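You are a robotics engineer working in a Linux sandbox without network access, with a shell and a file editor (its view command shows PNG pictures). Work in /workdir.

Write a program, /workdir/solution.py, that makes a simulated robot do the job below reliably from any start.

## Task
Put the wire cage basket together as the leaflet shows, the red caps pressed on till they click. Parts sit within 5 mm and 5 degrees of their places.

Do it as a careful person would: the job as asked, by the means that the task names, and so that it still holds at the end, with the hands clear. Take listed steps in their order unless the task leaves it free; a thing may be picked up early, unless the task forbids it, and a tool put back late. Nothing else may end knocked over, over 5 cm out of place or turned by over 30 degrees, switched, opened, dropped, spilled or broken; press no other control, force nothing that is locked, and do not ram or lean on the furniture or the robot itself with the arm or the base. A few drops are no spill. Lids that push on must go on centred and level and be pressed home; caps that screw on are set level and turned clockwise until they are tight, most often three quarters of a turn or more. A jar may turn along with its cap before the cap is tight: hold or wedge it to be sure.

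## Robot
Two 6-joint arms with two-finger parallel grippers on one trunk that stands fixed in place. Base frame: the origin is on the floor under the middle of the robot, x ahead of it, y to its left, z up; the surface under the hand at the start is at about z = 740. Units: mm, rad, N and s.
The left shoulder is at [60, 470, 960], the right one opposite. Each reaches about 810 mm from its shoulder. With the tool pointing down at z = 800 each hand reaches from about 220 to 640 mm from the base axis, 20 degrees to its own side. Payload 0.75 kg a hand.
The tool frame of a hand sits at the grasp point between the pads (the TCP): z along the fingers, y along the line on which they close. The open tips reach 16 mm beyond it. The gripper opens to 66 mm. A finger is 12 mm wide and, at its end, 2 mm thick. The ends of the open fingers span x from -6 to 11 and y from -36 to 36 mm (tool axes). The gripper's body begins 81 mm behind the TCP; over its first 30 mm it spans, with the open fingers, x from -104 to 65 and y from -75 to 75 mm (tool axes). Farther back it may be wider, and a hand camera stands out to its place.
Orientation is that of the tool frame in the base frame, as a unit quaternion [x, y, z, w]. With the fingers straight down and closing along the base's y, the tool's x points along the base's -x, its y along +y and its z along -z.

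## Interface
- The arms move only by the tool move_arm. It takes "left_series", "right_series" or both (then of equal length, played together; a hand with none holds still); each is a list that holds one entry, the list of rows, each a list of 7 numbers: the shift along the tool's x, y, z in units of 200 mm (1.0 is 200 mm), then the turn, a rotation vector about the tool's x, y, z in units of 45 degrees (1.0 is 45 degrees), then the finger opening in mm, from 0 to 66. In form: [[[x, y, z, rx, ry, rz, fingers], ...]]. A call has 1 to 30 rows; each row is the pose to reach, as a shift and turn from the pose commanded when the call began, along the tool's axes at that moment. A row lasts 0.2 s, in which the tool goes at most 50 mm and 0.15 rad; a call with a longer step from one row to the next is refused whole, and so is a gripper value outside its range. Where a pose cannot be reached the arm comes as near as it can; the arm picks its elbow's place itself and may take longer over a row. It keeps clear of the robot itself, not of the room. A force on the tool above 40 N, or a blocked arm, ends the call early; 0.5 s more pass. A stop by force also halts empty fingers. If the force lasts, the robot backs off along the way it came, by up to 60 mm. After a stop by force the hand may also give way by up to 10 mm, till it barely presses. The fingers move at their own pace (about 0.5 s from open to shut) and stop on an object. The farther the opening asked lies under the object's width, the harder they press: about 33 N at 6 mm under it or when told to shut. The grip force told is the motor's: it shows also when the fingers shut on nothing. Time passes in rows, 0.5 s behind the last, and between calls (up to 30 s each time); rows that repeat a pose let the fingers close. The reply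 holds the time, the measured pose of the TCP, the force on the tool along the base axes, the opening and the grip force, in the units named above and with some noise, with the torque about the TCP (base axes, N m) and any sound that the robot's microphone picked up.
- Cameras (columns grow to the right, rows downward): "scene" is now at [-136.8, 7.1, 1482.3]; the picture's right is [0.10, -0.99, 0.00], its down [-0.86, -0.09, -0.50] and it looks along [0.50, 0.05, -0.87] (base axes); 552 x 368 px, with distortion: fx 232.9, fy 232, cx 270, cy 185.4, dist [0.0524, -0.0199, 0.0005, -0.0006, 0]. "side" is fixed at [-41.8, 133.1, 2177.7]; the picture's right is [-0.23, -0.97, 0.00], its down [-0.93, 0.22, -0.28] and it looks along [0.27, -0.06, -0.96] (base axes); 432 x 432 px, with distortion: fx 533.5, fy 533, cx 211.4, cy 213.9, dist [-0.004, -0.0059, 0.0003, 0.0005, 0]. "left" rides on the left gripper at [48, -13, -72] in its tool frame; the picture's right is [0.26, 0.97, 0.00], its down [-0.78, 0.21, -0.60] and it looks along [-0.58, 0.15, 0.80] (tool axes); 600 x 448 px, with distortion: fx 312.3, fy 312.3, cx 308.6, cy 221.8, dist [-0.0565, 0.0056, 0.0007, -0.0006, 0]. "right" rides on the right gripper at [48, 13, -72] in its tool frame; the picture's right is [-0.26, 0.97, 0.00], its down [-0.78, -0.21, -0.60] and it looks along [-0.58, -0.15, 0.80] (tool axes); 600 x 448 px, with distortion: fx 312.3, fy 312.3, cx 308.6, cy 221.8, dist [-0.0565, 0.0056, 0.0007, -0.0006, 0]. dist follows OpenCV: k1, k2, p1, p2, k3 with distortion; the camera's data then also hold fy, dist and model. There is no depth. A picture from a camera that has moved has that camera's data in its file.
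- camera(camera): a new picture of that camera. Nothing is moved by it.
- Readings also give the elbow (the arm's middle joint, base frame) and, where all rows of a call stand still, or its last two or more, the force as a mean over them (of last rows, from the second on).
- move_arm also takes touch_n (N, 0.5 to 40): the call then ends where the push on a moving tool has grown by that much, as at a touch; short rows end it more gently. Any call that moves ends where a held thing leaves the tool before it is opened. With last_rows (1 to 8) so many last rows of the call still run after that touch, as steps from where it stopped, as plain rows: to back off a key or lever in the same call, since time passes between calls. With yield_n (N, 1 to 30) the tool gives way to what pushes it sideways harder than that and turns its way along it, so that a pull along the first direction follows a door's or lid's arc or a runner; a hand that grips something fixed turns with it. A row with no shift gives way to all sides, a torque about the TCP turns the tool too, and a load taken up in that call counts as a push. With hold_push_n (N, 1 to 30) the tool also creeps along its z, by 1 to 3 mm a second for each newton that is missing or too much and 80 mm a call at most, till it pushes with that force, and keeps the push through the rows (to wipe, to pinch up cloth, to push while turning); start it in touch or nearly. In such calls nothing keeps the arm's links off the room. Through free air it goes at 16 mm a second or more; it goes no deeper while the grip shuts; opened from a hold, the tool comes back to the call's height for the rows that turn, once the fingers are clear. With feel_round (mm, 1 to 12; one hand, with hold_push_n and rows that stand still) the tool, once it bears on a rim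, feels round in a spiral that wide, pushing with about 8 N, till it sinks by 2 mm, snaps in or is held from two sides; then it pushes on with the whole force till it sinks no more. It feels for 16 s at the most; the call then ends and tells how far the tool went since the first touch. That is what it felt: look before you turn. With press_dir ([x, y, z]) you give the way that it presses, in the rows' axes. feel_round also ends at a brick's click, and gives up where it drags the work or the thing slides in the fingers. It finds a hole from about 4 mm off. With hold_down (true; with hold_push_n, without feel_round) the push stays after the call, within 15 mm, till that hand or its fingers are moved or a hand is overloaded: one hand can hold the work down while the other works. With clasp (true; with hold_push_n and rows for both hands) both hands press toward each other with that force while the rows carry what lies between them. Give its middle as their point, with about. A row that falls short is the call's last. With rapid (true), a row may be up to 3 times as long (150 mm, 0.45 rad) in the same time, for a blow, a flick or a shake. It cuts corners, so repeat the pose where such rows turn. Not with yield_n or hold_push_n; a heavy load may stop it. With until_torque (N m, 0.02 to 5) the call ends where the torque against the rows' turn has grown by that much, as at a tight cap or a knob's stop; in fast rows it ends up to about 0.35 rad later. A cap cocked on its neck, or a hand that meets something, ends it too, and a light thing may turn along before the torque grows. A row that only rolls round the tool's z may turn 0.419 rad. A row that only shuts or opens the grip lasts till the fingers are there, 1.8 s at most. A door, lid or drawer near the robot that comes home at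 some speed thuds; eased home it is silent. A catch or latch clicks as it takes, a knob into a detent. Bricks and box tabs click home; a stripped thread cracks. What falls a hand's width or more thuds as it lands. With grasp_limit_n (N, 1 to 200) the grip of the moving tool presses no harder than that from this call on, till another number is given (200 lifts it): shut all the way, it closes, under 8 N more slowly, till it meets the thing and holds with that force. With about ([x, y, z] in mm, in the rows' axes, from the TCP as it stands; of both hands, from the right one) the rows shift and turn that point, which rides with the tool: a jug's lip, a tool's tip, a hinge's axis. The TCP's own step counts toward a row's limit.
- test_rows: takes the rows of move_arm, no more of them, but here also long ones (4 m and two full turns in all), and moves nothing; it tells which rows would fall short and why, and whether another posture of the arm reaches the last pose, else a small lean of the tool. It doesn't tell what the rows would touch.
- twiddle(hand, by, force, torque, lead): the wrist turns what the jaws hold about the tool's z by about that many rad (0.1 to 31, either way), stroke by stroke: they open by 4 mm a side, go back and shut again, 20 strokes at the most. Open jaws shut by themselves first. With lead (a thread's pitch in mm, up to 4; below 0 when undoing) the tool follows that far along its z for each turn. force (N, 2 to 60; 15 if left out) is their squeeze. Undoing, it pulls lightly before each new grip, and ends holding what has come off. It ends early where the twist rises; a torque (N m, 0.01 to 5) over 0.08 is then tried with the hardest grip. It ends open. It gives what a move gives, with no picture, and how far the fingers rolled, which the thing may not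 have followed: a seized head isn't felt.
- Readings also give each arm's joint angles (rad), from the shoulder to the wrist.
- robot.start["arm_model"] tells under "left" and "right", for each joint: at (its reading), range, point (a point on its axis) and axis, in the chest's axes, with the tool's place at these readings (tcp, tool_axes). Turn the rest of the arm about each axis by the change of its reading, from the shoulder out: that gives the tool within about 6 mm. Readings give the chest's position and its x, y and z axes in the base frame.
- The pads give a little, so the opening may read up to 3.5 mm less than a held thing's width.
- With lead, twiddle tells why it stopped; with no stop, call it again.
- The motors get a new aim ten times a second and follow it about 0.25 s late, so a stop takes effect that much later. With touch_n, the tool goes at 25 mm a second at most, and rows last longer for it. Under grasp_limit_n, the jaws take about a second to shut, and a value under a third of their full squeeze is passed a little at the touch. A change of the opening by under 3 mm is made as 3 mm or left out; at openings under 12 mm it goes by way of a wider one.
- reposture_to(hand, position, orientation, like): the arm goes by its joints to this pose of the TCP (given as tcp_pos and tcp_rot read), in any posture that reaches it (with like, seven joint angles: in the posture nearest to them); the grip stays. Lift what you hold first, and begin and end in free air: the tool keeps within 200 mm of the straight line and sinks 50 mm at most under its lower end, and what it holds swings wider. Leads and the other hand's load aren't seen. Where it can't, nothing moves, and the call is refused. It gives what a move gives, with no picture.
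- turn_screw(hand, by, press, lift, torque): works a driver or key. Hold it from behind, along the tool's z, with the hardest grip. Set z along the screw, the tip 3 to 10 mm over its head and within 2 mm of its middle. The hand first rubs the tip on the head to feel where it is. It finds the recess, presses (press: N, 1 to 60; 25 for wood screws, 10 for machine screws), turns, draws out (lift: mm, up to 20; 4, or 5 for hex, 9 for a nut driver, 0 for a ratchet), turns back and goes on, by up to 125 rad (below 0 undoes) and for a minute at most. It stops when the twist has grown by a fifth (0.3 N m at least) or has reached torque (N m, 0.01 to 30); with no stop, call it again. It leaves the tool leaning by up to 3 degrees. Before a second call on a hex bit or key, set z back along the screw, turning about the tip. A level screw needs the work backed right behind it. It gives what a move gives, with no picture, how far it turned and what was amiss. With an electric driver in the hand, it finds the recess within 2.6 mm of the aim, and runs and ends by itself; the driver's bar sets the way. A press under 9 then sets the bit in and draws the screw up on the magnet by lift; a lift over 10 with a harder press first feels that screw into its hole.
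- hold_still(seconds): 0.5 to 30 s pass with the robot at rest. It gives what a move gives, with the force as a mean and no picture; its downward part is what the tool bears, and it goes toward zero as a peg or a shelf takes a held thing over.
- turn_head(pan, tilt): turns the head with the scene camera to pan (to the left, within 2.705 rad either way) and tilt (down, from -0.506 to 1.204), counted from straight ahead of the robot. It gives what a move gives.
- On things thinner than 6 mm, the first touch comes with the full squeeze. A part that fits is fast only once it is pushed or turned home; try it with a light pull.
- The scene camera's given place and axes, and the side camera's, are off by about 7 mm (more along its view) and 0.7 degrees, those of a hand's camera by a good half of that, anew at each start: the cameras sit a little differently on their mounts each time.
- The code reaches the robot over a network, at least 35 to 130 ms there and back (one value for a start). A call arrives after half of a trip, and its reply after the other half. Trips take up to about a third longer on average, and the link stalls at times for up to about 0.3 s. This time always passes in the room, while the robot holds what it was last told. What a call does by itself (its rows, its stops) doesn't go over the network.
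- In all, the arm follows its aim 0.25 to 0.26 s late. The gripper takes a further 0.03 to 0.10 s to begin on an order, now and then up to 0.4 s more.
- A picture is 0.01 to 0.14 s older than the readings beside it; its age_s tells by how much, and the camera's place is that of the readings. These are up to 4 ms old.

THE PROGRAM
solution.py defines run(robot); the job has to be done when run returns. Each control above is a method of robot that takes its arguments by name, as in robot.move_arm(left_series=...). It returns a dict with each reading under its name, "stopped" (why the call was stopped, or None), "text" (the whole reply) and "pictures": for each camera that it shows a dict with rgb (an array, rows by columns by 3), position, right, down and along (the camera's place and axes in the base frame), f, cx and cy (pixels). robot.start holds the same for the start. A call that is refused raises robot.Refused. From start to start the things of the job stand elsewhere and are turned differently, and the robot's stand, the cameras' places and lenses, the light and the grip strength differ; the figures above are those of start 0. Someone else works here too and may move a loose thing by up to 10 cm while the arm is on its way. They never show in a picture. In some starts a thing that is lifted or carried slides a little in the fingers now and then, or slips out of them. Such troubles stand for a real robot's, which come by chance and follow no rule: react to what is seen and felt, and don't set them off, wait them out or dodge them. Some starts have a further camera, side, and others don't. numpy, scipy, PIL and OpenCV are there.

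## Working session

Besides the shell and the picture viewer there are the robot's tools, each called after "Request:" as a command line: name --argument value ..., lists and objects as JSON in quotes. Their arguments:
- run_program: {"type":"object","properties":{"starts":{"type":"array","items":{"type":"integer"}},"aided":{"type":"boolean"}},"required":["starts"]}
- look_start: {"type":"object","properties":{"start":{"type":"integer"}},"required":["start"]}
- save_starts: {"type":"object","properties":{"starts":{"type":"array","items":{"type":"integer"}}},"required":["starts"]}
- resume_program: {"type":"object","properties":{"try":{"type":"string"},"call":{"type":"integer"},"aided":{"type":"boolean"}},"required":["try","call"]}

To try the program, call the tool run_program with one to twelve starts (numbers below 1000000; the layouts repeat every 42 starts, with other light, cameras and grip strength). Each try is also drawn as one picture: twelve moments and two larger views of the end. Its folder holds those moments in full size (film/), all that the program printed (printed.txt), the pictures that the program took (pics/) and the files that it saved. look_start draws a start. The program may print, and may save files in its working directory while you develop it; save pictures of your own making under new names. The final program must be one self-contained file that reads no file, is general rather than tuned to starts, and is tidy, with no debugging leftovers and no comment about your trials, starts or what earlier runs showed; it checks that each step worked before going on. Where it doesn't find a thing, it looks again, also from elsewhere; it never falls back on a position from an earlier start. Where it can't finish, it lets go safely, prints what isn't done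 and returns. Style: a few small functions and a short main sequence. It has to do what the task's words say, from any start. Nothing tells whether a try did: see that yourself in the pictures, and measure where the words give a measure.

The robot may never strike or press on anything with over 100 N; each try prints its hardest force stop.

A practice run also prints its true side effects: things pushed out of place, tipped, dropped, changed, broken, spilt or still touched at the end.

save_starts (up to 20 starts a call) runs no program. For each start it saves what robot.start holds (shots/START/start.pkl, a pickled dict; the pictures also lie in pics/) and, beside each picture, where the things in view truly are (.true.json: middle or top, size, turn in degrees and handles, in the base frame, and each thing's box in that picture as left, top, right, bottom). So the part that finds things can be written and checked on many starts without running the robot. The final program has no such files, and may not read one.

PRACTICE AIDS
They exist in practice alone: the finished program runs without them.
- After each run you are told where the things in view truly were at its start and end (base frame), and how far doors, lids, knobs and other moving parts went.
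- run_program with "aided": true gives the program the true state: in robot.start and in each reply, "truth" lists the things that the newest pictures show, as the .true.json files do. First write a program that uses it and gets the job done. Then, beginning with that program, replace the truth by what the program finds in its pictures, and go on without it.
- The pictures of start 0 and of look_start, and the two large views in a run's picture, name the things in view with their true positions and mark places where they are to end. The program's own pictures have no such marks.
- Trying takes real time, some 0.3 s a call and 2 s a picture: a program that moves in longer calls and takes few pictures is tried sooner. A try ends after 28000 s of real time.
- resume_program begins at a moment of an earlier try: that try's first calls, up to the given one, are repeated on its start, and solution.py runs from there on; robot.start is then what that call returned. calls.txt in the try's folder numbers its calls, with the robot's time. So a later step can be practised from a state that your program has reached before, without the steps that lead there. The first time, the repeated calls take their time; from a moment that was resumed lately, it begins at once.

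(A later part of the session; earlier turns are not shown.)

```bash
cd /workdir/dev/src; cat 40_filter.py 50_arm.py 60_room.py 65_find.py 68_route.py
```

```text
# ---------------------------------------------------------------- what is known, and how well

class Belief:
    """A Kalman filter over small corrections to every pose in the room, the arms' and cameras' included."""

    def __init__(self):
        self.mean, self.cov, self.surprise = np.zeros(0), np.zeros((0, 0)), 0.0
        self.random = np.random.default_rng(0)

    def add(self, spread):
        slots = np.arange(len(spread)) + len(self.mean)
        self.mean, self.cov = np.pad(self.mean, (0, len(spread))), np.pad(self.cov, (0, len(spread)))
        self.fade(slots, 0, spread)
        return slots

    def fade(self, slots, keep, spread):
        """Keeps only a share of what is known about some corrections, and adds new doubt."""
        self.mean[slots] *= keep
        self.cov[:, slots] *= keep
        self.cov[slots] *= np.reshape(keep, (-1, 1))
        self.cov[slots, slots] += np.square(spread)

    def tie(self, slots, rate):
        """Starts some corrections anew from nought, as following the others at a rate."""
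        self.mean[slots] = 0
        self.cov[slots] = rate @ self.cov
        self.cov[:, slots] = self.cov @ rate.T

    def root(self):
        values, vectors = np.linalg.eigh(self.cov)
        return vectors * np.sqrt(values.clip(0))

    def visible(self, view, camera, things, screens):
        """The edge samples that a camera should see, with the pixels that each moves per unit of each correction."""
        eye, eye_motion = camera.locate()
        batches, placed = [], []
        for number, thing in enumerate(things):
            pose, motion = thing.locate()
            pose = inverse(eye) @ pose
            shape = thing.kind.shape_from(np.linalg.norm(pose[:3, 3]) / view.focal[0])
            batch = edge_samples(view, shape, pose)
            point, normal = batch['point'], batch['normal']
            pull = np.c_[normal, -np.sum(normal * point[:, :2], 1) / point[:, 2]] * view.focal[0] / point[:, 2:]
            batch['rate'] = np.c_[pull, np.cross(point, pull)] @ (twists(inverse(eye)) @ (motion - eye_motion))
            batch['thing'] = np.full(len(point), number)
            batches.append(batch)
            placed.append((shape, pose, -0.15))
        samples = {key: np.concatenate([batch[key] for batch in batches]) for key in batches[0]}
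        placed += [(shape, inverse(eye) @ pose, grow) for shape, pose, grow in screens]
        samples = select(samples, ~np.any([hidden(samples['point'], *entry) for entry in placed], axis=0))
        group = samples['thing'] * 1000 + samples['edge']
        crowd, noise2 = np.bincount(group)[group], 0.4 ** 2 + (70 / samples['point'][:, 2]) ** 2
        return dict(samples, noise2=noise2, trust=samples['weight'] / noise2 / (1 + crowd / 3),
                    vote=samples['weight'] / np.sqrt(1 + crowd / 8))

    def observe(self, view, camera, things, screens):
        """Fits the things' edges to a picture. Gives, for each thing, its samples in view and the share that fit."""
        root, prior = self.root(), self.mean.copy()
        place = np.zeros(len(prior))
        for scatter in (1.3, 0.25, 0):
            samples = self.visible(view, camera, things, screens)
            if len(samples['edge']) < 8:
                self.mean = prior
                return {thing: (0, 0.0) for thing in things}
            rate = samples['rate'] @ root
            doubt = np.linalg.norm(rate, axis=1).max() * scatter
            edges = nearest_edges(edge_response(view, samples, int(min(5 + 2.5 * doubt, 90))))
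            place, fit = self._match(samples, rate, edges, place, scatter, int(np.clip(50 * (doubt - 1), 1, 1500)))
            self.mean = prior + root @ place
        self.cov, self.surprise = narrowed(root, rate, fit * samples['trust']), place @ place
        self.last = samples, edges, fit, place @ place  # DEV
        seen = np.bincount(samples['thing'], samples['weight'] * np.maximum(fit, contrast_due(view, samples)), len(things))
        found = np.bincount(samples['thing'], samples['weight'] * fit, len(things))
        return {thing: (seen[k], found[k] / max(seen[k], 1)) for k, thing in enumerate(things)}

    def _match(self, samples, rate, edges, start, scatter, count):
        """Draws many guesses to the picture's nearest edges and keeps the one that fits best."""
        values, basis = np.linalg.eigh(rate.T @ (rate * samples['trust'][:, None]))
        basis = basis[:, values >= min(0.02, values[-1])][:, -20 * (count > 1):]
        gain, origin, size = rate @ basis, start @ basis, basis.shape[1]
        products = (gain[:, None] * gain[:, :, None]).reshape(len(gain), -1)
        guesses = origin + scatter * self.random.normal(size=(count, size))
        guesses[0] = origin
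        offset, sure = edges
        reach = offset.shape[1] // 2
        for width in (6, 5, 4, 3, 2, 1.5, 1, 0.8, 0.8)[0 if count > 1 else 5:]:
            moved = (guesses - origin) @ gain.T
            at = np.arange(len(gain)), np.rint(moved + reach).astype(int).clip(0, 2 * reach)
            fit = sure[at] * np.exp(-0.5 * (offset[at] - moved) ** 2 / (width ** 2 + samples['noise2']))
            best = np.argsort(0.5 * np.sum(guesses ** 2, 1) - fit @ samples['vote'])[:count if width > 4 else len(fit) // 3 + 2]
            fit, aims, weight = fit[best], offset[at][best] + gain @ origin, fit[best] * samples['trust']
            guesses = np.linalg.solve(np.eye(size) + (weight @ products).reshape(-1, size, size),
                                      (weight * aims @ gain)[..., None])[..., 0]
        return start + basis @ (guesses[0] - origin), fit[0]


def narrowed(root, rate, weight):
    """The covariance that is left after some measurements."""
    return root @ np.linalg.solve(np.eye(len(root)) + rate.T @ (rate * weight[:, None]), root.T)


def doubt_of(mm, degrees):
    return np.r_[np.broadcast_to(mm, 3), np.broadcast_to(degrees, 3) * DEG]


class Frame:
    """A pose on a parent frame (or in the room), with a correction that the belief keeps."""

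    def __init__(self, belief, parent, local, doubt, kind=None):
        self.belief, self.parent, self.local, self.kind = belief, parent, local, kind
        self.slots = belief.add(doubt)

    @property
    def pose(self):
        return (self.parent.pose if self.parent else np.eye(4)) @ self.on_parent

    @property
    def on_parent(self):
        return self.local @ from_step(self.belief.mean[self.slots])

    def locate(self):
        """The pose, and its motion per unit of each of the belief's corrections."""
        pose, motion = self.parent.locate() if self.parent else (np.eye(4), np.zeros((6, len(self.belief.mean))))
        pose = pose @ self.on_parent
        motion[:, self.slots] += twists(pose)
        return pose, motion

    def put(self, parent, local, doubt, motion=None):
        """Sets the pose anew. Besides its own doubt it may have that of a motion."""
        self.parent, self.local = parent, local
        self.belief.mean[self.slots] = 0
        self.belief.tie(self.slots, twists(inverse(self.pose)) @ (0 * self.belief.cov[:6] if motion is None else motion))
        self.loosen(doubt)

    def hang_on(self, parent, doubt):
        self.put(parent, inverse(parent.pose) @ self.pose, doubt, self.locate()[1] - parent.locate()[1])

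    def move(self, motion, doubt):
        """Moves on from the present pose, which stays as doubtful as it was."""
        own = self.locate()[1] - (self.parent.locate()[1] if self.parent else 0)
        self.put(self.parent, self.on_parent @ motion, doubt, own)

    def rides_on(self, frame):
        return self is frame or isinstance(self.parent, Frame) and self.parent.rides_on(frame)

    def loosen(self, doubt):
        self.belief.fade(self.slots, 1, doubt)



# ---------------------------------------------------------------- the arms

OPEN = 66.0
PLAY = 0.08 * DEG
PARKED = np.array([0, -0.4, 1.6, 0, 0.5, 0])
JOINT_LIMITS = np.array([(-1.7, 1.7), (-1.2, 1.21), (0.3, 2.85), (-2.8, 2.8), (0.2, 2.15), (-3.0, 3.0)]).T
SAG = np.array([0, 0.019, 0.005, 0, 0.004, 0])                      # a joint rests so far beyond its command
FRICTION = np.array([0.0015, 0.011, 0.008, 0.002, 0.003, 0.002])    # and so far short of it in the way it last went
STIFFNESS = np.array([190, 255, 190, 64, 51, 13]) * 1e3             # N mm a radian
LINK_BULK = [(1, (-85, 35, -45, 45, 0, UPPER_ARM + 25)), (2, (-28, 28, -40, 40, -20, FOREARM))]
LINK_POINTS = [(link, box_points(box, 45)) for link, box in LINK_BULK]
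ARM_SCREENS = [(link, Shape().box(*box, tone=None)) for link, box in LINK_BULK + [(6, box) for box in HAND_BULK]]


class Trouble(Exception):
    """A step did not go as planned."""


class Arm:
    """One arm: where it truly is, given its readings, and how to bring it somewhere."""

    def __init__(self, room, side):
        start = room.robot.start
        self.room, self.side, self.belief = room, side, room.belief
        self.shoulder = np.add(start['arm_model'][side]['point'][1], np.round(start['chest position']))
        self.base = Frame(self.belief, None, shift(*self.shoulder), doubt_of(4, 0.22))
        self.offsets = self.belief.add(np.array([0.7, 0.7, 0.7, 1.6, 1.6, 3]) * DEG)
        self.play = self.belief.add(np.full(6, PLAY))
        self.q, self.sag, self.opening, self.load = PARKED, SAG, OPEN, None
        self.take(start)
        self.aim, self.in_step = self.q - SAG, False
        self.lens = View(start['pictures'][side])
        self.camera = Frame(self.belief, self, inverse(self.told(self.q)) @ self.lens.told, doubt_of((3.5, 3.5, 6), 0.4))
        self.pads = Frame(self.belief, self, PAD, doubt_of(0, 0))

    def told(self, q):
        return joint_frames(self.shoulder, q)[-1]

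    def take(self, reply):
        mirror = np.array([-1, 1, 1, -1, 1, -1]) if self.side == 'left' else 1
        q = (np.delete(reply[self.side + '_joint angles'], 2) + 0.0008) * mirror
        self.read(q, make_pose(Rotation.from_quat(reply[self.side + '_tcp_rot']).as_matrix(), reply[self.side + '_tcp_pos']))
        self.width = reply[self.side + '_grip_width']

    def read(self, q, tool, spread=0.0006):
        """Refines coarse joint angles by the reading of the tool's pose."""
        frames, scale = joint_frames(self.shoulder, q), spread / doubt_of(0.15, 0.05)
        rate = joint_twists(frames, tool[:3, 3]) * scale[:, None]
        q = q + np.linalg.solve(np.eye(6) + rate.T @ rate, rate.T @ (miss(frames[-1], tool, tool[:3, 3]) * scale))
        keep = np.exp(-abs(q - self.q) / 0.15)
        self.belief.fade(self.play, keep, PLAY * np.sqrt(1 - keep ** 2))
        self.q = q

    @property
    def errors(self):
        return self.belief.mean[self.offsets] + self.belief.mean[self.play]

    def frames(self, q):
        """The true frames of the joints and the tool at given readings."""
        return self.base.pose @ np.array(joint_frames((0, 0, 0), q + self.errors))

    def joints_to(self, pose):
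        """The readings at which the tool truly has a pose."""
        return joints_for(inverse(self.base.pose) @ pose) - self.errors

    @property
    def pose(self):
        return self.frames(self.q)[-1]

    @property
    def grasp(self):
        """The tool's pose in the frame of its load."""
        return inverse(self.load.pose) @ self.pose

    def holds(self, kind):
        return max(kind.width - 5, 1) < self.width < kind.width + 3

    def locate(self):
        frames, motion = self.frames(self.q), self.base.locate()[1]
        motion[:, self.offsets] = motion[:, self.play] = joint_twists(frames, 0)
        return frames[-1], motion

    def points(self, q, riding):
        """Points on the arm's links, and some that ride with the tool, at given readings."""
        frames = self.frames(q)
        return np.concatenate([apply(frames[link], points) for link, points in LINK_POINTS + [(6, riding)]])

    def bulk(self, q=None):
        frames = self.frames(self.q if q is None else q)
        return [(frames[link], boxes) for link, boxes in LINK_BULK + [(6, hand_bulk(self.width))]]

    def screens(self, own_camera):
        frames = self.frames(self.q)
        body = [] if own_camera else [(shape, frames[link], 3) for link, shape in ARM_SCREENS]
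        return body + [(finger_shape(round(self.width)), frames[6], 1 if own_camera else 2.5)]

    def reposture(self, q):
        """Goes to joint angles outright; after that the commanded pose, which rows count from, is known."""
        tool = self.told(q)
        self.room.take(self.room.robot.reposture_to(
            hand=self.side, position=tool[:3, 3].tolist(), like=np.insert(q, 2, 0).tolist(),
            orientation=Rotation.from_matrix(tool[:3, :3]).as_quat().tolist()))
        self.aim, self.in_step = q, True

    def send(self, aims, opening=None):
        """Commands a series of joint angles, one a row."""
        self.opening = float(self.opening if opening is None else opening)
        for first in range(0, len(aims), 30):
            start, chunk = inverse(self.told(self.aim)), aims[first:first + 30]
            rows = [(to_step(start @ self.told(q)) / doubt_of(200, 45)).tolist() + [self.opening] for q in chunk]
            reply = self.room.take(self.room.robot.move_arm(**{self.side + '_series': [rows]}))
            self.aim = chunk[-1]
            if reply['stopped'] or 'out of reach' in reply['text']:
                self.aim, self.in_step = self.q - SAG, False
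                raise Trouble(f"the {self.side} arm was stopped: {reply['stopped'] or 'out of reach'}")
        return reply

    def rows_along(self, corners, pace):
        """Joint angles, row by row, from the present command through some corners; slow at both ends."""
        if np.any(corners < JOINT_LIMITS[0] - 0.05) or np.any(corners > JOINT_LIMITS[1] + 0.02):
            raise Trouble(f'out of the {self.side} arm\'s reach')
        fine = np.concatenate([np.linspace(a, b, 12) for a, b in zip([self.aim, *corners], corners)])
        tools = [self.told(q) for q in fine]
        steps = [np.linalg.norm(to_step(inverse(a) @ b).reshape(2, 3), axis=1) / (42, 0.125) for a, b in zip(tools, tools[1:])]
        time = np.r_[0, np.cumsum(np.maximum(np.max(steps, axis=1), abs(np.diff(fine, axis=0)).max(1) / 0.25))] / pace
        speed = np.r_[0.5, np.ones(max(0, int(np.ceil(time[-1] - 1.4)))), 0.6, 0.3] if time[-1] > 0.5 else np.ones(1)
        return list(np.array([np.interp(np.cumsum(speed) / speed.sum() * time[-1], time, angle) for angle in fine.T]).T)

    def follow(self, corners, opening=None, pace=1.0, rest=1):
        """Goes through some joint angles, allowing for sag and friction."""
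        self.sag = SAG
        rows = self.rows_along(corners + FRICTION * np.tanh(np.diff([self.q, *corners], axis=0) / 0.008) - SAG, pace)
        return self.send(rows + rows[-1:] * rest, opening)

    def glide(self, pose, opening=None, pace=0.4):
        """Goes straight to a true pose."""
        here = self.pose
        step = to_step(inverse(here) @ pose)
        shares = np.linspace(0, 1, int(np.linalg.norm(step[:3]) / 20) + 2)[1:]
        return self.follow([self.joints_to(here @ from_step(share * step)) for share in shares], opening, pace)

    def nudge(self, pose, point):
        """One short step to a true pose, most exact at a point. The stickiest joints stay still where they can."""
        frames, slack = self.frames(self.q), doubt_of((0.2, 0.2, 1.2), (0.7, 0.7, 0.2))
        rate, wanted = joint_twists(frames, point) / slack[:, None], miss(frames[-1], pose, point) / slack
        step = self.joints_to(pose) - self.q
        for moving in ([1, 1, 0, 1, 1, 1], [1, 0, 0, 1, 1, 1]):
            fewer = np.linalg.lstsq(rate * moving, wanted, rcond=1e-4)[0] * moving
            if np.linalg.norm(rate @ fewer - wanted) < 1:
                step = fewer
        goal = self.q + step
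        rows = self.rows_along([goal - self.sag + FRICTION * np.tanh(step / 0.001)], 0.3)
        self.send(rows + rows[-1:])
        self.sag = np.clip(self.sag + 0.5 * (self.q - goal) * (step != 0), SAG - 0.02, SAG + 0.02)

    def press(self, q, force, point, sway=0.0):
        """Bears down at a point, from given joint angles; with sway, the point is led round a spiral that wide."""
        rate = joint_twists(self.frames(q), point)
        give = -rate[2] * force / STIFFNESS
        aim = q - self.sag + give + FRICTION * np.tanh(give / 0.002)
        rows = self.rows_along([aim], 0.2)
        if sway:
            angles = np.linspace(0, 6 * np.pi, 22)[1:]
            spiral = sway * np.sqrt(angles / angles[-1]) * [np.cos(angles), np.sin(angles)]
            rows += list(aim + (np.linalg.pinv(rate[:2] * [1, 0, 0, 1, 1, 0]) @ spiral).T)
        return self.send(rows + [aim] * 2)

    def grip(self, opening):
        return self.send([self.aim] * 2, opening)


# ---------------------------------------------------------------- the room

def is_misfit(seen, share):
    return seen * (0.35 - share) > 5


class Room:
    """The robot, the things, and the belief that ties them together."""

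    def __init__(self, robot):
        self.robot, self.belief = robot, Belief()
        self.arms = [Arm(self, 'left'), Arm(self, 'right')]
        self.head = Frame(self.belief, None, np.eye(4), doubt_of((8, 8, 12), 0.9))
        self.things, self.front, self.wall = [], 300.0, 760.0
        self.seated, self.snaps, self.lost = {}, 0, None

    def take(self, reply):
        for arm in self.arms:
            arm.take(reply)
        self.snaps += 'snap' in reply['text'] or 'click' in reply['text']
        return reply

    def add(self, kind, parent, local, doubt):
        self.things.append(Frame(self.belief, parent, local, doubt, kind))
        return self.things[-1]

    def all(self, kind):
        return [thing for thing in self.things if thing.kind is kind]

    def other(self, arm):
        return self.arms[arm is self.arms[0]]

    def screens(self, viewer):
        return [screen for arm in self.arms for screen in arm.screens(arm is viewer)]

    def picture(self, arm=None):
        """A picture from an arm's camera, or else from the head's."""
        name = arm.side if arm else 'scene'
        view = View(self.robot.camera(camera=name)['pictures'][name])
        if arm:
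            arm.read(arm.q, view.told @ inverse(arm.camera.local), 0.002)
        else:
            self.head.local = view.told
        return view, arm.camera if arm else self.head

    def look(self, arm=None, but=()):
        return self.study(*self.picture(arm), but)

    def study(self, view, camera, but=()):
        """Learns from the things that fit a picture. Gives each thing's samples in view and the share that fit."""
        def observe(left_out):
            screens = self.screens(camera.parent) + [(thing.kind.far, thing.pose, 0) for thing in left_out]
            return belief.observe(view, camera, [thing for thing in self.things if thing not in left_out], screens)

        belief = self.belief
        before = belief.mean.copy(), belief.cov
        fits = observe(but)
        misfits = [thing for thing in fits if is_misfit(*fits[thing])]
        if len(misfits) == len(fits):
            belief.mean, belief.cov = before
        elif misfits or belief.surprise > 35:
            belief.mean, belief.cov = before
            self.relax(6 * (belief.surprise > 35))
            fits |= observe([*but, *misfits])
        self.relax(1)
        return fits

    def choose(self, picture, frame, guesses, favour=1):
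        """Moves a frame by the one of some guesses (a motion and its doubt) that fits a picture best; the first is favoured."""
        belief, riders = self.belief, [thing for thing in self.things if thing.rides_on(frame)]
        before, best = (belief.mean, belief.cov, frame.local), (-np.inf, None)
        for number, (motion, doubt) in enumerate(guesses):
            belief.mean, belief.cov, frame.local = map(np.copy, before)
            frame.move(motion, doubt)
            state = belief.mean.copy(), belief.cov, frame.local
            fits = belief.observe(*picture, self.things, self.screens(picture[1].parent))
            score = sum(seen * (share - 0.25) for seen, share in map(fits.get, riders)) - belief.surprise / 10
            score += (number == 0) * favour * (2 + 0.15 * abs(score))
            best = max(best, (score, state, number), key=lambda entry: entry[0])
        belief.mean, belief.cov, frame.local = best[1]
        if best[2]: note('chose', best[2], 'for', riders[0].kind.name)  # DEV

    def relax(self, scale):
        """Lets a little doubt creep back in, so that no false match is believed for good."""
        for arm in self.arms:
            self.belief.fade(arm.offsets, 1, scale * 0.015 * DEG)
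            arm.camera.loosen(scale * doubt_of(0.02, 0.005))
        for thing in self.things:
            thing.loosen(scale * (doubt_of(0.03, 0.03) if thing.parent else doubt_of((0.1, 0.1, 0), (0, 0, 0.06))))

    def obstacles(self, but=(), more=()):
        """The table, the wall, the robot's stand and the things."""
        fixed = [(0, 2000, -2000, 2000, 0, TABLE), (self.wall, 2000, -2000, 2000, 0, 2000), (-900, 185, -900, 900, 0, 835)]
        things = [(thing.pose, thing.kind.bulk) for thing in self.things if thing not in but]
        return Boxes([(np.eye(4), fixed), *things, *more])


def gauge_camera(room, arm):
    """Learns where a hand's camera sits from the outlines of its fingers."""
    for opening in (24, OPEN):
        arm.grip(opening)
        arm.pads.put(arm, np.eye(4), doubt_of(0.15, 0.05))
        arm.pads.kind = Kind('fingers', finger_shape(arm.width, True), HAND_BULK)
        room.belief.observe(*room.picture(arm), [arm.pads], [])


# ---------------------------------------------------------------- finding things by their colours

CELL = 5.0
FLOOR_PLAN = np.stack(np.meshgrid(np.arange(160, 1000, CELL), np.arange(-700, 700, CELL), [TABLE]), -1)[:, :, 0]
# For each kind, patches that stand out from what is round them: colour, middle, length, width and rim.
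PATCHES = {DECK: [('black', (0, 0, 22), 300, 225, 24)],
           STAND: [('wood', (0, 0, 14), 130, 130, 20)],
           RACK: [('wood', (0, 0, 10), 254, 290, 20), ('yellow', (0, -130, 93), 52, 22, 16)],
           LEAFLET: [('black', (151, 32, 61), 88, 90, 16), ('black', (-151, 95, 169), 66, 56, 20)],
           CAP: [('red', (0, 0, 11), 33, 33, 12)]}


def colour_maps(view, eye):
    """For each colour, how much each pixel has it. The table counts as white."""
    pixels = view.project(apply(inverse(eye), FLOOR_PLAN[70:-70, 44:108]))
    table = view.colours(pixels)[view.shows(pixels)]
    bright = table[np.argsort(table.sum(1))[len(table) // 2:]]
    red, green, blue = np.moveaxis(view.image / np.median(bright, axis=0) + 0.02, -1, 0)
    warm, reddish = np.log(green / blue), np.log(red / green)
    maps = dict(black=(0.5 - red) / 0.12, wood=np.minimum(warm - 0.1, reddish - 0.08) / 0.1,
                yellow=np.minimum(warm - 0.6, green - 0.4) / 0.15, red=(reddish - 1.5 * warm.clip(0) - 0.25) / 0.2)
    return {name: np.float32(values.clip(0, 1)) for name, values in maps.items()}


def front_edge(view, eye):
    """How far ahead the table begins."""
    strip = FLOOR_PLAN[70:-70, :62]
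    grey = view.colours(view.project(apply(inverse(eye), strip))).mean(2)
    return strip[0, np.median(np.gradient(grey, axis=1), axis=0).argmax(), 0]


def search(view, eye, kind, screens=()):
    """The pose on the table at which a picture looks most like a kind of thing, and how much, up to 1."""
    maps, layers = colour_maps(view, eye), []
    for colour, middle, *_ in PATCHES[kind]:
        points = apply(inverse(eye), FLOOR_PLAN + [0, 0, middle[2]])
        layer = cv2.remap(maps[colour], np.float32(view.project(points)), None, cv2.INTER_LINEAR)
        for shape, pose, grow in screens:
            layer[layer > 0] *= ~hidden(points[layer > 0], shape, inverse(eye) @ pose, grow)
        layers.append(layer)
    reach = int(max(np.hypot(*np.abs(middle[:2]) + np.array(size) / 2 + rim) for _, middle, *size, rim in PATCHES[kind]) / CELL)
    around = np.moveaxis(np.mgrid[-reach:reach + 1, -reach:reach + 1][::-1], 0, -1) * CELL
    best = 0, None
    for yaw in np.arange(0, 360 / len(kind.twins), 3) * DEG:
        score = 1
        for layer, (_, middle, *size, rim) in zip(layers, PATCHES[kind]):
            outside = np.max(abs(around @ turn('z', yaw)[:2, :2] - middle[:2]) - np.array(size) / 2, axis=-1)
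            core, whole = (np.clip((edge - outside) / CELL + 0.5, 0, 1) for edge in (0, rim))
            kernel = core / core.sum() - 2 * (whole - core) / np.sum(whole - core)
            score *= cv2.filter2D(layer, -1, kernel, borderType=cv2.BORDER_REPLICATE).clip(0) ** (1 / len(layers))
        if score.max() > best[0]:
            best = score.max(), shift(*FLOOR_PLAN.reshape(-1, 3)[score.argmax()]) @ turn('z', yaw)
    return best


# ---------------------------------------------------------------- routes

SWEEP = np.array([600, 600, 500, 240, 280, 140])   # about how far each joint moves the hand, mm a radian
RISE = np.array([0, -1, 0.3, 0, 0.4, 0])


def ways_out(arm, q):
    """Postures above and behind a given one."""
    tool = arm.frames(q)[-1]
    poses = [shift(z=up) @ tool @ shift(z=-back) for up, back in ((30, 0), (80, 0), (160, 0), (0, 50), (50, 50), (120, 110))]
    return [*arm.joints_to(np.array(poses)), *(q + np.outer((0.15, 0.35, 0.6), RISE))]


def route_gauge(room, arm, opening):
    """A function that tells how clear a posture is: for the arm and its load, and for a load that slides or falls."""
    riding, load = hand_points(opening), arm.load
    obstacles = room.obstacles([load], room.other(arm).bulk())
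    if not load:
        return lambda q: [obstacles.clearance(arm.points(q, riding)), 99]
    carried = apply(inverse(arm.grasp), load.kind.points)
    pits = [(np.eye(4), (-900, room.front + 10, -900, 900, 0, 2000))]
    pits += [(deck.pose, (-115, 115, -75, 75, 0, 900)) for deck in room.all(DECK) if load.kind is CAP]
    hazards, droop = room.obstacles([load], pits), min(60, 1.2 * np.hypot(*(arm.grasp @ PAD)[:2, 3]))
    return lambda q: [obstacles.clearance(arm.points(q, np.r_[riding, carried])),
                      hazards.clearance(apply(shift(z=-droop) @ arm.frames(q)[-1], carried))]


def plan_route(arm, goal, gauge):
    """The corners of a short and clear way to some joint angles; near its ends it may be tight."""
    ends = np.array([arm.q, goal])
    vias = [via for q in (*ends, ends.mean(0)) for via in ways_out(arm, q)] + [PARKED, PARKED + 0.3 * RISE]
    stops, clear = np.r_[ends, np.clip(vias, *JOINT_LIMITS)], np.array([gauge(q) for q in ends])
    length = np.linalg.norm((stops[:, None] - stops) * SWEEP, axis=2)
    cost, lacks = length + 30, {}

    def lack_at(q):
        away = np.linalg.norm((ends - q) * SWEEP, axis=1, keepdims=True)
        return (np.minimum(28, np.min(clear + away / 8, axis=0)) - 3 - gauge(q)).clip(0)

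    while True:
        following, path = dijkstra(cost, indices=1, return_predecessors=True)[1], [0]
        while path[-1] != 1:
            path.append(following[path[-1]])
        legs = list(zip(path[1:], path))
        if all(leg in lacks for leg in legs):
            break
        for leg in set(legs) - set(lacks):
            lacks[leg] = np.max([lack_at(q) for q in np.linspace(*stops[list(leg)], int(length[leg] / 20) + 2)], axis=0)
            cost[leg] += lacks[leg] ** 2 @ (10, 0) + lacks[leg] @ (20, 5)
    worst = np.max([lacks[leg] for leg in legs], axis=0)
    if worst[0] > 5: note('tight route', arm.side, worst, len(lacks))  # DEV
    if worst[0] > 20:
        raise Trouble(f'no free way for the {arm.side} arm')
    return stops[path[1:]]


def travel(room, arm, goal, opening=None):
    """Goes to some joint angles, over or round whatever is in the way."""
    route = plan_route(arm, goal, route_gauge(room, arm, max(arm.width, opening or 0)))
    arm.follow(route, opening, 0.8 if arm.load else 1.0, rest=2)


def park(room, arm):
    if abs(arm.q - PARKED).max() > 0.15:
        travel(room, arm, PARKED)
```

```bash
cd /workdir/dev/src; cat 70_plan.py 75_survey.py 80_skills.py 90_main.py; cat ../ex10.py
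```

```text
# ---------------------------------------------------------------- planning grasps and views

STAND_OFF, HAND_GAP = 55.0, 14.0
ATTITUDES = np.array([turn('z', yaw * DEG) @ turn('y', pitch * DEG) @ turn('x', roll * DEG) for yaw in range(0, 360, 20)
                      for pitch in range(-150, 181, 30) for roll in range(-90, 91, 30)])


def strain(q):
    """The cost of a posture: none well inside the joints' ranges, endless at their ends."""
    room = np.minimum(q - JOINT_LIMITS[0], JOINT_LIMITS[1] - q) - [0, 0.01, 0.2, 0, 0.05, 0.04]
    return 5 * np.sum(np.where(room < 0, np.inf, np.maximum(1 - room / [0.1, 0.19, 0.5, 0.3, 0.2, 0.2], 0) ** 2), axis=-1)


def crowding(clearance, enough=12.0):
    return np.inf if clearance < 1.5 else 4 * max(1 - clearance / enough, 0) ** 2


def opening_for(kind):
    return min(kind.width + 20, OPEN)


def cheapest(costs, surcharge):
    """The least cost and its index, given lower bounds and a function that works out the rest for an index."""
    best = np.inf, None
    for index in np.argsort(costs)[:200]:
        if costs[index] < best[0] - 0.1:
            best = min(best, (costs[index] + surcharge(index), index), key=lambda entry: entry[0])
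    return best


def rate_grasp(arm, kind, grasp, pose, lift, obstacles):
    """The cost of holding a part at a pose and a lift above it, and the twin of that pose that is best for it."""
    def crowded(k):
        stages = (near[k], opening_for(kind)), ((near[k] + back[k]) / 2, opening_for(kind)), (back[k], OPEN)
        return crowding(min(obstacles.clearance(arm.points(q, hand_points(width))) for q, width in stages))

    tools = pose @ kind.twins @ grasp
    above, near, back = arm.joints_to(np.array([shift(z=lift) @ tools, tools, tools @ shift(z=-STAND_OFF)]))
    cost, index = cheapest(np.max([strain(above), strain(near), strain(back) / 2], axis=0), crowded)
    return cost, None if index is None else kind.twins[index]


def rate_grasps(room, kind, pose, lift, obstacles):
    """For each arm and grasp number with which a part can be held at a pose: the cost and the grasp."""
    found = {}
    for arm, number in itertools.product(room.arms, range(len(kind.grasps))):
        grasp, price = kind.grasps[number]
        cost, twin = rate_grasp(arm, kind, grasp, pose, lift, obstacles)
        if twin is not None:
            found[arm, number] = cost + price, twin @ grasp
    return found


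def meeting_pose(room, part, holds):
    """A pose in the air, low and well over the table if it can be, at which both arms reach their grasps on a part."""
    def crowded(k):
        clouds = [arm.points(q[k], hand_points(OPEN)) for arm, q in postures]
        apart = min(Boxes(postures[a][0].bulk(postures[a][1][k])[:2]).clearance(clouds[b]) for a, b in ((0, 2), (2, 0)))
        return crowding(min(apart, obstacles.clearance(np.r_[(*clouds, apply(poses[k], part.kind.points))])) - 20, 20)

    obstacles = room.obstacles([part])
    places = np.array([shift(room.front + x, y, TABLE + z) for x in (30, 90, 150) for y in (-70, 70) for z in (160, 220, 280, 340)])
    poses = (places[:, None] @ ATTITUDES @ shift(*-part.kind.middle)).reshape(-1, 4, 4)
    postures = [(arm, arm.joints_to(poses @ grasp @ shift(z=-back))) for arm, grasp in holds for back in (0, STAND_OFF)]
    costs = sum(strain(q) / 2 + abs(q[:, 3]) / 10 for arm, q in postures) + 2 * (1 - poses[:, 2, 2]) + abs(poses[:, 2, 1])
    costs += np.repeat((places[:, 2, 3] - TABLE) / 150 + ((places[:, 0, 3] - room.front - 150) / 80) ** 2, len(ATTITUDES))
    index = cheapest(costs, crowded)[1]
    return None if index is None else poses[index]


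def hands_apart(kind, grasp, other, gap):
    boxes = Boxes([(grasp, hand_bulk(kind.width + 10))])
    stages = (0, opening_for(kind)), (STAND_OFF, OPEN)
    return all(boxes.clearance(apply(other @ shift(z=-back), hand_points(width))) > gap for back, width in stages)


def plan_meeting(room, part, giver, held, grasp, gap):
    """The twin of a grasp with which the other arm can take a part over, and the part's pose for that; or None."""
    for twin in part.kind.twins:
        if hands_apart(part.kind, held, twin @ grasp, gap):
            pose = meeting_pose(room, part, [(giver, held), (room.other(giver), twin @ grasp)])
            if pose is not None:
                return twin @ grasp, pose


def plan_handover(room, part, giver, held, puts, gap):
    """A meeting after which the other arm can place a part, or else hand it back for that; or None."""
    kind, ranked = part.kind, sorted(puts, key=lambda key: puts[key][0])
    lasts = [twin @ puts[key][1] for key in ranked if key[0] is giver for twin in kind.twins][:60]
    middles = (grasp for grasp, _ in sorted(kind.grasps, key=lambda entry: entry[1])
               if any(hands_apart(kind, held, twin @ grasp, gap) for twin in kind.twins)
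               and any(hands_apart(kind, grasp, last, HAND_GAP) for last in lasts))
    grasps = itertools.chain((puts[key][1] for key in ranked if key[0] is not giver), middles)
    return next(filter(None, (plan_meeting(room, part, giver, held, grasp, gap) for grasp in grasps)), None)


def plan_pick(room, parts, puts):
    """Which of some parts to pick up, and the arm and grasp for that, given the grasps that can put it in place."""
    picks = [(cost, part, *key, grasp) for part in parts
             for key, (cost, grasp) in rate_grasps(room, part.kind, part.pose, 50, room.obstacles([part])).items()]
    plans = []
    for (cost, part, arm, number, grasp), (key, (more, last)) in itertools.product(picks, puts.items()):
        if key == (arm, number):
            plans.append((cost + more - part.kind.grasps[number][1], part, arm, grasp, None))
        elif key[0] is not arm and part.kind is not CAP:
            plans.append((cost + more + 5, part, arm, grasp, last))
    for rank, (cost, part, arm, grasp, last) in enumerate(sorted(plans, key=lambda plan: plan[0])):
        if last is None or rank < 5000 and plan_meeting(room, part, arm, grasp, last, HAND_GAP):
            note('plan', part.kind.name, cost, arm.side, describe(grasp), last is not None)  # DEV
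            return part, arm, grasp
    for cost, part, arm, number, grasp in sorted(picks, key=lambda pick: pick[0])[:60]:
        if plan_handover(room, part, arm, grasp, puts, HAND_GAP):
            note('plan', part.kind.name, 100 + cost, arm.side, describe(grasp))  # DEV
            return part, arm, grasp
    raise Trouble(f'the hands cannot bring a {parts[0].kind.name} to its place')


def gazes(arm, target, distances, obstacles):
    """Postures from which an arm's camera has a point in the free part of its picture."""
    heading = np.arctan2(*(target - arm.shoulder)[1::-1]) / DEG + arm.belief.random.uniform(-10, 10)
    for distance, swing, tilt in itertools.product(distances, (0, -25, 25, -50, 50, -75, 75), (25, 0, 50, -20)):
        seen = apply(arm.camera.local, np.array([0, -0.28, 0.96]) * distance)
        q = arm.joints_to(grasp_at(target, heading + swing, tilt) @ PAD @ shift(*-seen))
        if strain(q) < 4 and obstacles.clearance(arm.points(q, hand_points(OPEN))) > 30:
            yield q


def relative_motion(thing, other, points):
    """How points move with one thing against another, per unit of each of the belief's corrections."""
    motion = thing.locate()[1] - other.locate()[1]
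    return np.concatenate([twists(shift(*-point))[:3] @ motion for point in points])


def turn_to(room, arm, target, motion, drop=0.0, distances=(180, 230, 290, 360, 440, 530)):
    """Brings an arm's camera to where its picture of a point tells most about some motion.
    It leaves room for the other hand to go down by a drop, and to draw back."""
    belief, here, root = room.belief, arm.q, room.belief.root()

    def doubt_left(q):
        arm.q = q
        samples = belief.visible(arm.lens, arm.camera, room.things, room.screens(arm))
        arm.q = here
        return np.sum(motion @ narrowed(root, samples['rate'] @ root, samples['trust'] / 3) * motion)

    other = room.other(arm)
    leeway = [shift(z=-down) @ other.pose @ shift(z=-back) for down in (0, drop) for back in (0, STAND_OFF)]
    obstacles = room.obstacles(more=[bulk for tool in leeway for bulk in other.bulk(other.joints_to(tool))])
    postures = list(itertools.islice(gazes(arm, target, distances, obstacles), 28))
    if len(postures) < 3: note('few gazes', len(postures))  # DEV
    if postures:
        travel(room, arm, min(postures, key=doubt_left), OPEN)


# ---------------------------------------------------------------- getting to know the room

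def lookouts(room):
    """Readies one camera after another to look over the table: the head's, then the hands' from several places."""
    yield None
    yield None
    for arm in room.arms[::-1]:
        for x, y in ((620, 300), (380, 330), (330, 60), (560, 60)):
            target = np.array([x, y * np.sign(arm.shoulder[1]), TABLE])
            for q in itertools.islice(gazes(arm, target, (450, 520), room.obstacles()), 1):
                travel(room, arm, q, OPEN)
                yield arm
        park(room, arm)


def set_found(thing, camera, pose):
    """Stands a thing where a camera saw it on the table; it shares that camera's error."""
    eye, motion = camera.locate()
    ray, motion = pose[:3, 3] - eye[:3, 3], twists(shift(*-pose[:3, 3])) @ motion
    motion[:3] -= np.outer(ray / ray[2], motion[2])
    motion[3:5] = 0
    doubt = doubt_of((3, 3, 0.2), 0.05) if thing.kind is CAP else doubt_of((8, 8, 0.2), (0.05, 0.05, 3))
    thing.put(None, pose, doubt, twists(shift(*pose[:3, 3])) @ motion)


def find(room, kind):
    """Looks for a kind of thing till it is found."""
    for viewer in lookouts(room):
        view, camera = room.picture(viewer)
        screens = room.screens(viewer) + [(thing.kind.far, thing.pose, 3) for thing in room.things]
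        score, pose = search(view, camera.pose, kind, screens)
        note('find', kind.name, float(score))  # DEV
        if score > 0.25:
            thing = room.add(kind, None, pose, doubt_of(0, 0))
            set_found(thing, camera, pose)
            return thing
    raise Trouble(f'no {kind.name} is to be seen')


def survey(room):
    """Parks the arms, finds the things, and learns each arm's errors from a few looks at them. Gives the deck."""
    for arm in room.arms:
        arm.glide(shift(z=max(5, TABLE + 300 - arm.pose[2, 3])) @ arm.pose)
        arm.reposture(PARKED)
        gauge_camera(room, arm)
    room.take(room.robot.turn_head(pan=0.0, tilt=0.85))
    deck, rack, stand, _ = (find(room, kind) for kind in (DECK, RACK, STAND, LEAFLET))
    for kind, y in RACK_SLOTS:
        room.add(kind, rack, shift(0, y, 12), doubt_of((0.8, 0.5, 0.2), (0.9, 0.1, 0.2)))
    unsure = [stand] + [room.add(POST, stand, shift(36 * sx, 40 * sy, 8), doubt_of(0.2, 0.2)) for sx, sy in CORNERS]
    view, head = room.picture()
    room.study(view, head, unsure)
    room.wall = room.all(LEAFLET)[0].pose[0, 3] + 190
    for holder in (stand, rack):
        arm = min(room.arms, key=lambda arm: abs(arm.shoulder[1] - holder.pose[1, 3]))
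        for thing in (deck, deck, holder, holder):
            errors = np.eye(len(room.belief.mean))[[*arm.offsets, thing.slots[5]]]
            turn_to(room, arm, apply(thing.pose, (0, 0, 50)), errors, distances=(340, 450))
            picture = room.picture(arm)
            if thing in unsure:   # the stand is nearly square: try it both ways round
                room.choose(picture, stand, [(turn('z', angle), doubt_of(0, 0)) for angle in (0, np.pi / 2)], 0)
                unsure = []
            room.study(*picture, unsure)
        park(room, arm)
    room.front = front_edge(view, head.pose)
    return deck


# ---------------------------------------------------------------- handling the parts

class Seat:
    """A part's place on a base, which it enters from a depth above."""

    def __init__(self, kind, base, local, depth):
        self.kind, self.base, self.local, self.depth = kind, base, local, depth

    @property
    def pose(self):
        return self.base.pose @ self.local

    def offset(self, part):
        """The shift and turn of a part from the seat."""
        steps = [to_step(inverse(self.pose) @ part.pose @ twin) for twin in self.kind.twins]
        return min(steps, key=lambda step: np.linalg.norm(step[3:])) * [1, 1, 1, 1, 1, self.kind is not CAP]


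def sight(room, picture, *things):
    """Makes sure of some things by a picture, allowing that they may have been pushed along the table."""
    for frame in room.things:
        if not frame.parent and any(thing.rides_on(frame) for thing in things):
            room.choose(picture, frame, [(np.eye(4), scale * doubt_of((1, 1, 0), (0, 0, 0.6))) for scale in (0.3, 7)])
    fits = room.study(*picture)
    for thing in things:
        if is_misfit(*fits[thing]):
            raise Trouble(f'the {thing.kind.name} is not where it should be')


def slips(pads):
    """Guesses at how a load may have slid and swung between the pads."""
    down = -unit(pads.pose[2, :3] * [1, 0, 1])
    return [(np.eye(4), doubt_of(0, 0))] + [(shift(*down * mm) @ turn('y', angle * DEG), doubt_of((5, 0.1, 5), (1.5, 5, 1)))
                                            for mm in (3, 22) for angle in range(-70, 71, 14)]


def inspect(room, arm, against, drop=0.0):
    """Has the other hand's camera make sure how a load is held, and where it is against some frame."""
    part, other, grasp = arm.load, room.other(arm), arm.grasp
    feet = apply(part.pose, [(x, 0, 0) for x in part.kind.bulk[0, 0] * (part.kind is not CAP)])
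    arm.pads.loosen(doubt_of((2, 0.1, 2), (0.7, 1.5, 0.4)))
    turn_to(room, other, part.pose[:3, 3], relative_motion(part, against, feet)[[0, 1, 3, 4]], drop)
    check_hold(arm)
    picture = room.picture(other)
    room.choose(picture, arm.pads, slips(arm.pads))
    sight(room, picture, *{part, against} & {*room.things})
    if abs(apply(grasp @ inverse(arm.grasp), part.kind.points) - part.kind.points).max() > 12:
        raise Trouble(f'the {part.kind.name} has slid in the fingers')


def settle(arm, goal, point, mm=1.0):
    """Nudges the tool till a point that rides with it is in place."""
    for _ in range(6):
        place = apply(arm.pose, point)
        if np.all(abs(miss(arm.pose, goal, place)) < doubt_of((mm, mm, 2), (1, 1, 0.5))):
            break
        arm.nudge(goal, place)


def check_hold(arm):
    if not arm.holds(arm.load.kind):
        raise Trouble(f'the {arm.load.kind.name} has slipped out of the {arm.side} hand')


def carry(room, arm, pose):
    travel(room, arm, arm.joints_to(pose @ arm.grasp))
    check_hold(arm)


def take_hold(room, arm, part, grasp):
    """Brings the fingers round a part, looking on the way, and shuts them."""
    planned = part.pose @ grasp
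    travel(room, arm, arm.joints_to(planned @ shift(z=-STAND_OFF)), OPEN)
    for back in (30, 0):
        sight(room, room.picture(arm), part)
        if np.any(abs(to_step(inverse(planned) @ part.pose @ grasp)) > doubt_of(12, 8)):
            raise Trouble(f'the {part.kind.name} has moved')
        arm.glide(part.pose @ grasp @ shift(z=-back), opening_for(part.kind))
    settle(arm, part.pose @ grasp, PAD[:3, 3])
    arm.grip(0)
    note('gripped', arm.width, true_of(part))  # DEV
    if not arm.holds(part.kind):
        let_go(arm, part.kind)
        raise Trouble(f'the {arm.side} hand missed the {part.kind.name}')
    held = inverse(arm.pose) @ part.pose
    arm.pads.put(arm, PAD, doubt_of((1, 0.5, 1), (1.5, 2, 1.5)))
    part.put(arm.pads, inverse(PAD) @ shift(y=-(held @ grasp @ PAD)[1, 3]) @ held, doubt_of(0.1, 0.05))
    arm.load = part


def let_go(arm, kind):
    """Opens the fingers and draws them back."""
    arm.load = None
    arm.grip(opening_for(kind))
    arm.glide(arm.pose @ shift(z=-STAND_OFF))


def pick_up(room, parts, puts):
    """Takes one of some parts and draws it straight up out of its holder."""
    part, arm, grasp = plan_pick(room, parts, puts)
    in_holder = part.parent is not None
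    take_hold(room, arm, part, grasp)
    rest = arm.pose
    for z in (8, 18, 28) * in_holder:
        arm.nudge(shift(z=z) @ rest, part.pose[:3, 3])
    arm.glide(shift(z=50) @ rest)
    check_hold(arm)
    room.look(arm)


def lower(arm, pose, height, step):
    """Lowers the load in short steps to a height over a pose. Tells whether it got there."""
    stalls = 0
    while stalls < 3:
        before = arm.load.pose[2, 3] - pose[2, 3]
        if before < height + 2:
            return True
        arm.nudge(pose @ shift(z=max(height, before - step)) @ arm.grasp, arm.load.pose[:3, 3])
        note('  lower', to_step(inverse(pose) @ arm.load.pose) / doubt_of(1, 1), (arm.q - arm.aim) * 1000)  # DEV
        stalls = (stalls + 1) * (before - arm.load.pose[2, 3] + pose[2, 3] < 1.5)
    return False


def pass_on(room, giver, puts):
    """Passes a load from hand to hand."""
    part, taker = giver.load, room.other(giver)
    plan = plan_handover(room, part, giver, giver.grasp, puts, HAND_GAP - 6)
    if not plan:
        raise Trouble(f'the hands cannot pass the {part.kind.name} on')
    grasp, meeting = plan
    note('plan handover', taker.side, describe(grasp), meeting[:3, 3], meeting[2, :3])  # DEV
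    carry(room, giver, meeting)
    inspect(room, giver, taker)
    take_hold(room, taker, part, grasp)
    let_go(giver, part.kind)


def line_up(room, arm, seat, twin):
    """Brings a load to just over its seat, watched by the other hand's camera."""
    carry(room, arm, seat.pose @ twin @ shift(z=seat.depth + 22))
    inspect(room, arm, seat.base, seat.depth + 22)
    room.look(arm)
    for height in (8, 4):
        settle(arm, seat.pose @ twin @ shift(z=seat.depth + height) @ arm.grasp, inverse(arm.grasp)[:3, 3], height / 5)
        room.look(room.other(arm))
    note('hover', seat.offset(arm.load) / doubt_of(1, 1), true_of(arm.load))  # DEV


def lead_in(room, arm, seat, twin):
    """Lowers a load into its seat, wiggling it where it sticks. If it does not go in, it is drawn out again."""
    part = arm.load
    for height, step in ((max(seat.depth - 12, 0), 5), (0, 15)):
        if not lower(arm, seat.pose @ twin, height, step):
            note('wiggle', seat.offset(part) / doubt_of(1, 1), true_of(part))  # DEV
            arm.press(arm.q, 3, part.pose[:3, 3], sway=3)
            if not lower(arm, seat.pose @ twin, height, step):
                break
    check_hold(arm)
    arm.pads.loosen(doubt_of((1, 0.1, 1), (0.7, 1, 0.4)))
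    fits = room.look(room.other(arm))
    note('entered', seat.offset(part) / doubt_of(1, 1), true_of(part))  # DEV
    if is_misfit(*fits[part]) or np.any(abs(seat.offset(part)) > doubt_of((6, 6, seat.depth * 0.6), 8)):
        arm.glide(shift(z=seat.depth + 20 - seat.offset(part)[2]) @ arm.pose, pace=0.2)
        raise Trouble(f'the {part.kind.name} did not go in')


def press_home(room, arm, snaps):
    """Presses a load down: a cap harder and harder till it clicks, any other part lightly."""
    q, point = arm.q, arm.load.pose[:3, 3]
    for force in (3, 8, 12, 16, 20, 24, 28) if arm.load.kind is CAP else (3,):
        if room.snaps == snaps:
            arm.press(q, force, point)
            note('  press', force, true_of(arm.load))  # DEV
    arm.press(arm.q, 0, point)


def leave_on(room, arm, seat, twin):
    """Leaves a load lying loose on a seat."""
    note('plan relay', seat.pose[:3, 3])  # DEV
    line_up(room, arm, seat, twin)
    lead_in(room, arm, seat, twin)
    arm.load.put(seat.base, seat.local, doubt_of(1, 1))
    let_go(arm, seat.kind)


def insert(room, arm, seat, twin):
    """Puts a load in its seat, lets go, and looks whether it sits right."""
    part, other, snaps = arm.load, room.other(arm), room.snaps
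    line_up(room, arm, seat, twin)
    lead_in(room, arm, seat, twin)
    press_home(room, arm, snaps)
    heights = np.arange(0, max(seat.offset(part)[2], 0) + 3, 6)
    part.put(seat.base, seat.local @ twin, doubt_of(0, 0))
    let_go(arm, part.kind)
    picture = room.picture(other)
    room.choose(picture, part, [(shift(z=z), doubt_of((0.6, 0.6, 2), 2 if z else 0.7)) for z in heights])
    room.study(*picture)
    note('placed', seat.offset(part) / doubt_of(1, 1), true_of(part))  # DEV
    if np.any(abs(seat.offset(part)) > doubt_of(4, 4)) or part.kind is CAP and room.snaps == snaps:
        raise Trouble(f'the {part.kind.name} is not home')
    room.seated[seat] = part


# ---------------------------------------------------------------- the job

TRIES = 16


def regroup(room):
    """Notes what the hands still hold, and takes the empty ones out of the way."""
    for arm in room.arms:
        if arm.load and not arm.holds(arm.load.kind):
            note('DROP', arm.load.kind.name, arm.load.pose[:3, 3], true_of(arm.load))  # DEV
            arm.load.hang_on(None, doubt_of(0, 0))
            room.things.remove(arm.load)
            room.lost, arm.load = arm.load, None
    for arm in sorted(room.arms, key=lambda arm: room.belief.random.normal(-arm.width, 15)):
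        if not arm.load:
            park(room, arm)
        if not arm.in_step:
            arm.reposture(arm.aim)


def loose_parts(room, kind):
    """The parts of a kind that are still to be placed; one that is out of its holder comes first."""
    if room.lost:
        find_lost(room)
    parts = [part for part in room.all(kind) if part not in room.seated.values()]
    if kind is CAP:
        room.things = [thing for thing in room.things if thing.parent or thing not in parts]
        return [cap for cap in parts if cap.parent] or [find(room, CAP) for _ in range(4 - len(room.all(CAP)))]
    return [part for part in parts if not part.parent or part.parent.kind is DECK] or parts


def relays(room, seat, puts, obstacles):
    """For a cap, the bare posts on which one hand can leave it for the other to bring it to its seat."""
    bare = set(room.all(POST)) - {cap.parent for cap in room.all(CAP)} - {seat.base} if seat.kind is CAP else []
    return [stop for stop in cap_seats(bare) if rate_grasps(room, CAP, stop.pose, 50, obstacles).keys() & puts]


def advance(room, seat):
    """Takes the next step toward filling a seat: fetches a part, gets a better grasp on it, or puts it in."""
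    arm = next((arm for arm in room.arms if arm.load), None)
    parts = [arm.load] if arm else loose_parts(room, seat.kind)
    obstacles = room.obstacles(parts * (len(parts) == 1))
    puts = rate_grasps(room, seat.kind, seat.pose, seat.depth + 14, obstacles)
    stops = relays(room, seat, puts, obstacles)
    for stop in stops:
        puts = {key: (cost + 30, grasp) for key, (cost, grasp) in rate_grasps(room, CAP, stop.pose, 30, obstacles).items()} | puts
    if not arm:
        return pick_up(room, parts, puts)
    for stop in [seat] + stops:
        twin = rate_grasp(arm, seat.kind, arm.grasp, stop.pose, seat.depth + 8, obstacles)[1]
        if twin is not None:
            return (insert if stop is seat else leave_on)(room, arm, stop, twin)
    pass_on(room, arm, puts)


def fill(room, seat):
    """Gets a part into a seat, taking stock after each step and after any trouble."""
    reason = 'the hands cannot get a fit grasp'
    for _ in range(TRIES):
        try:
            regroup(room)
            if seat in room.seated:
                return
            advance(room, seat)
        except (Trouble, room.robot.Refused) as trouble:
            note('TROUBLE', trouble)  # DEV
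            reason = trouble
    raise Trouble(reason)


def frame_seats(deck):
    """The seats of posts, divider, short panels and long panels, in the leaflet's order; of each, far ones first."""
    across = turn('z', np.pi / 2)
    steps = ([Seat(POST, deck, shift(sx * SOCKET_X, sy * SOCKET_Y, DECK_TOP - TENON), TENON) for sx, sy in CORNERS],
             [Seat(DIVIDER, deck, shift(z=DECK_TOP) @ across, CLIP_TOP - DECK_TOP)],
             [Seat(SHORT, deck, shift(side * SOCKET_X, 0, DECK_TOP) @ across, POST_TOP - TENON) for side in (-1, 1)],
             [Seat(LONG, deck, shift(0, side * SOCKET_Y, DECK_TOP), POST_TOP - TENON) for side in (-1, 1)])
    return [seat for step in steps for seat in sorted(step, key=lambda seat: -seat.pose[0, 3])]


def cap_seats(posts):
    return [Seat(CAP, post, shift(z=POST_TOP), STUD_TOP - POST_TOP) for post in sorted(posts, key=lambda post: -post.pose[1, 3])]


def run(robot):
    room = Room(robot)
    for seat in frame_seats(survey(room)):
        fill(room, seat)
    for seat in cap_seats(room.all(POST)):
        fill(room, seat)
    note('DONE')  # DEV
def snap(room,arm):
    name=arm.side if arm else 'scene'
    view,cam=room.picture(arm);room.study(view,cam)
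    return dict(call=_S['n'],name=name,eye=cam.pose,frames=[a.frames(a.q) for a in room.arms],widths=[a.width for a in room.arms])
def collect(room,part):
    target=part.pose[:3,3]*[1,1,0]+[0,0,TABLE+30];shots=[snap(room,None)]
    for arm in room.arms:
        P=list(gazes(arm,target,(330,430,530),room.obstacles()))[:40]
        for k in range(3):
            if P:
                eyes=[(arm.frames(q)[-1]@arm.camera.local)[:3,3] for q in P]
                q=P[int(np.argmax([min(np.linalg.norm(unit(e-target)-unit(s['eye'][:3,3]-target)) for s in shots)+0.7*unit(e-target)[2]-np.linalg.norm(e-target)/700 for e in eyes]))]
                travel(room,arm,q,OPEN);shots.append(snap(room,arm))
        park(room,arm)
    pickle.dump(dict(shots=shots,kind=part.kind.name,last=part.pose,things=[(t.kind.name,t.pose) for t in room.things],front=room.front),open(f"lost{_S['n']}.pkl",'wb'))
def find_lost(room):
    collect(room,room.lost);raise KeyError('lost')
```

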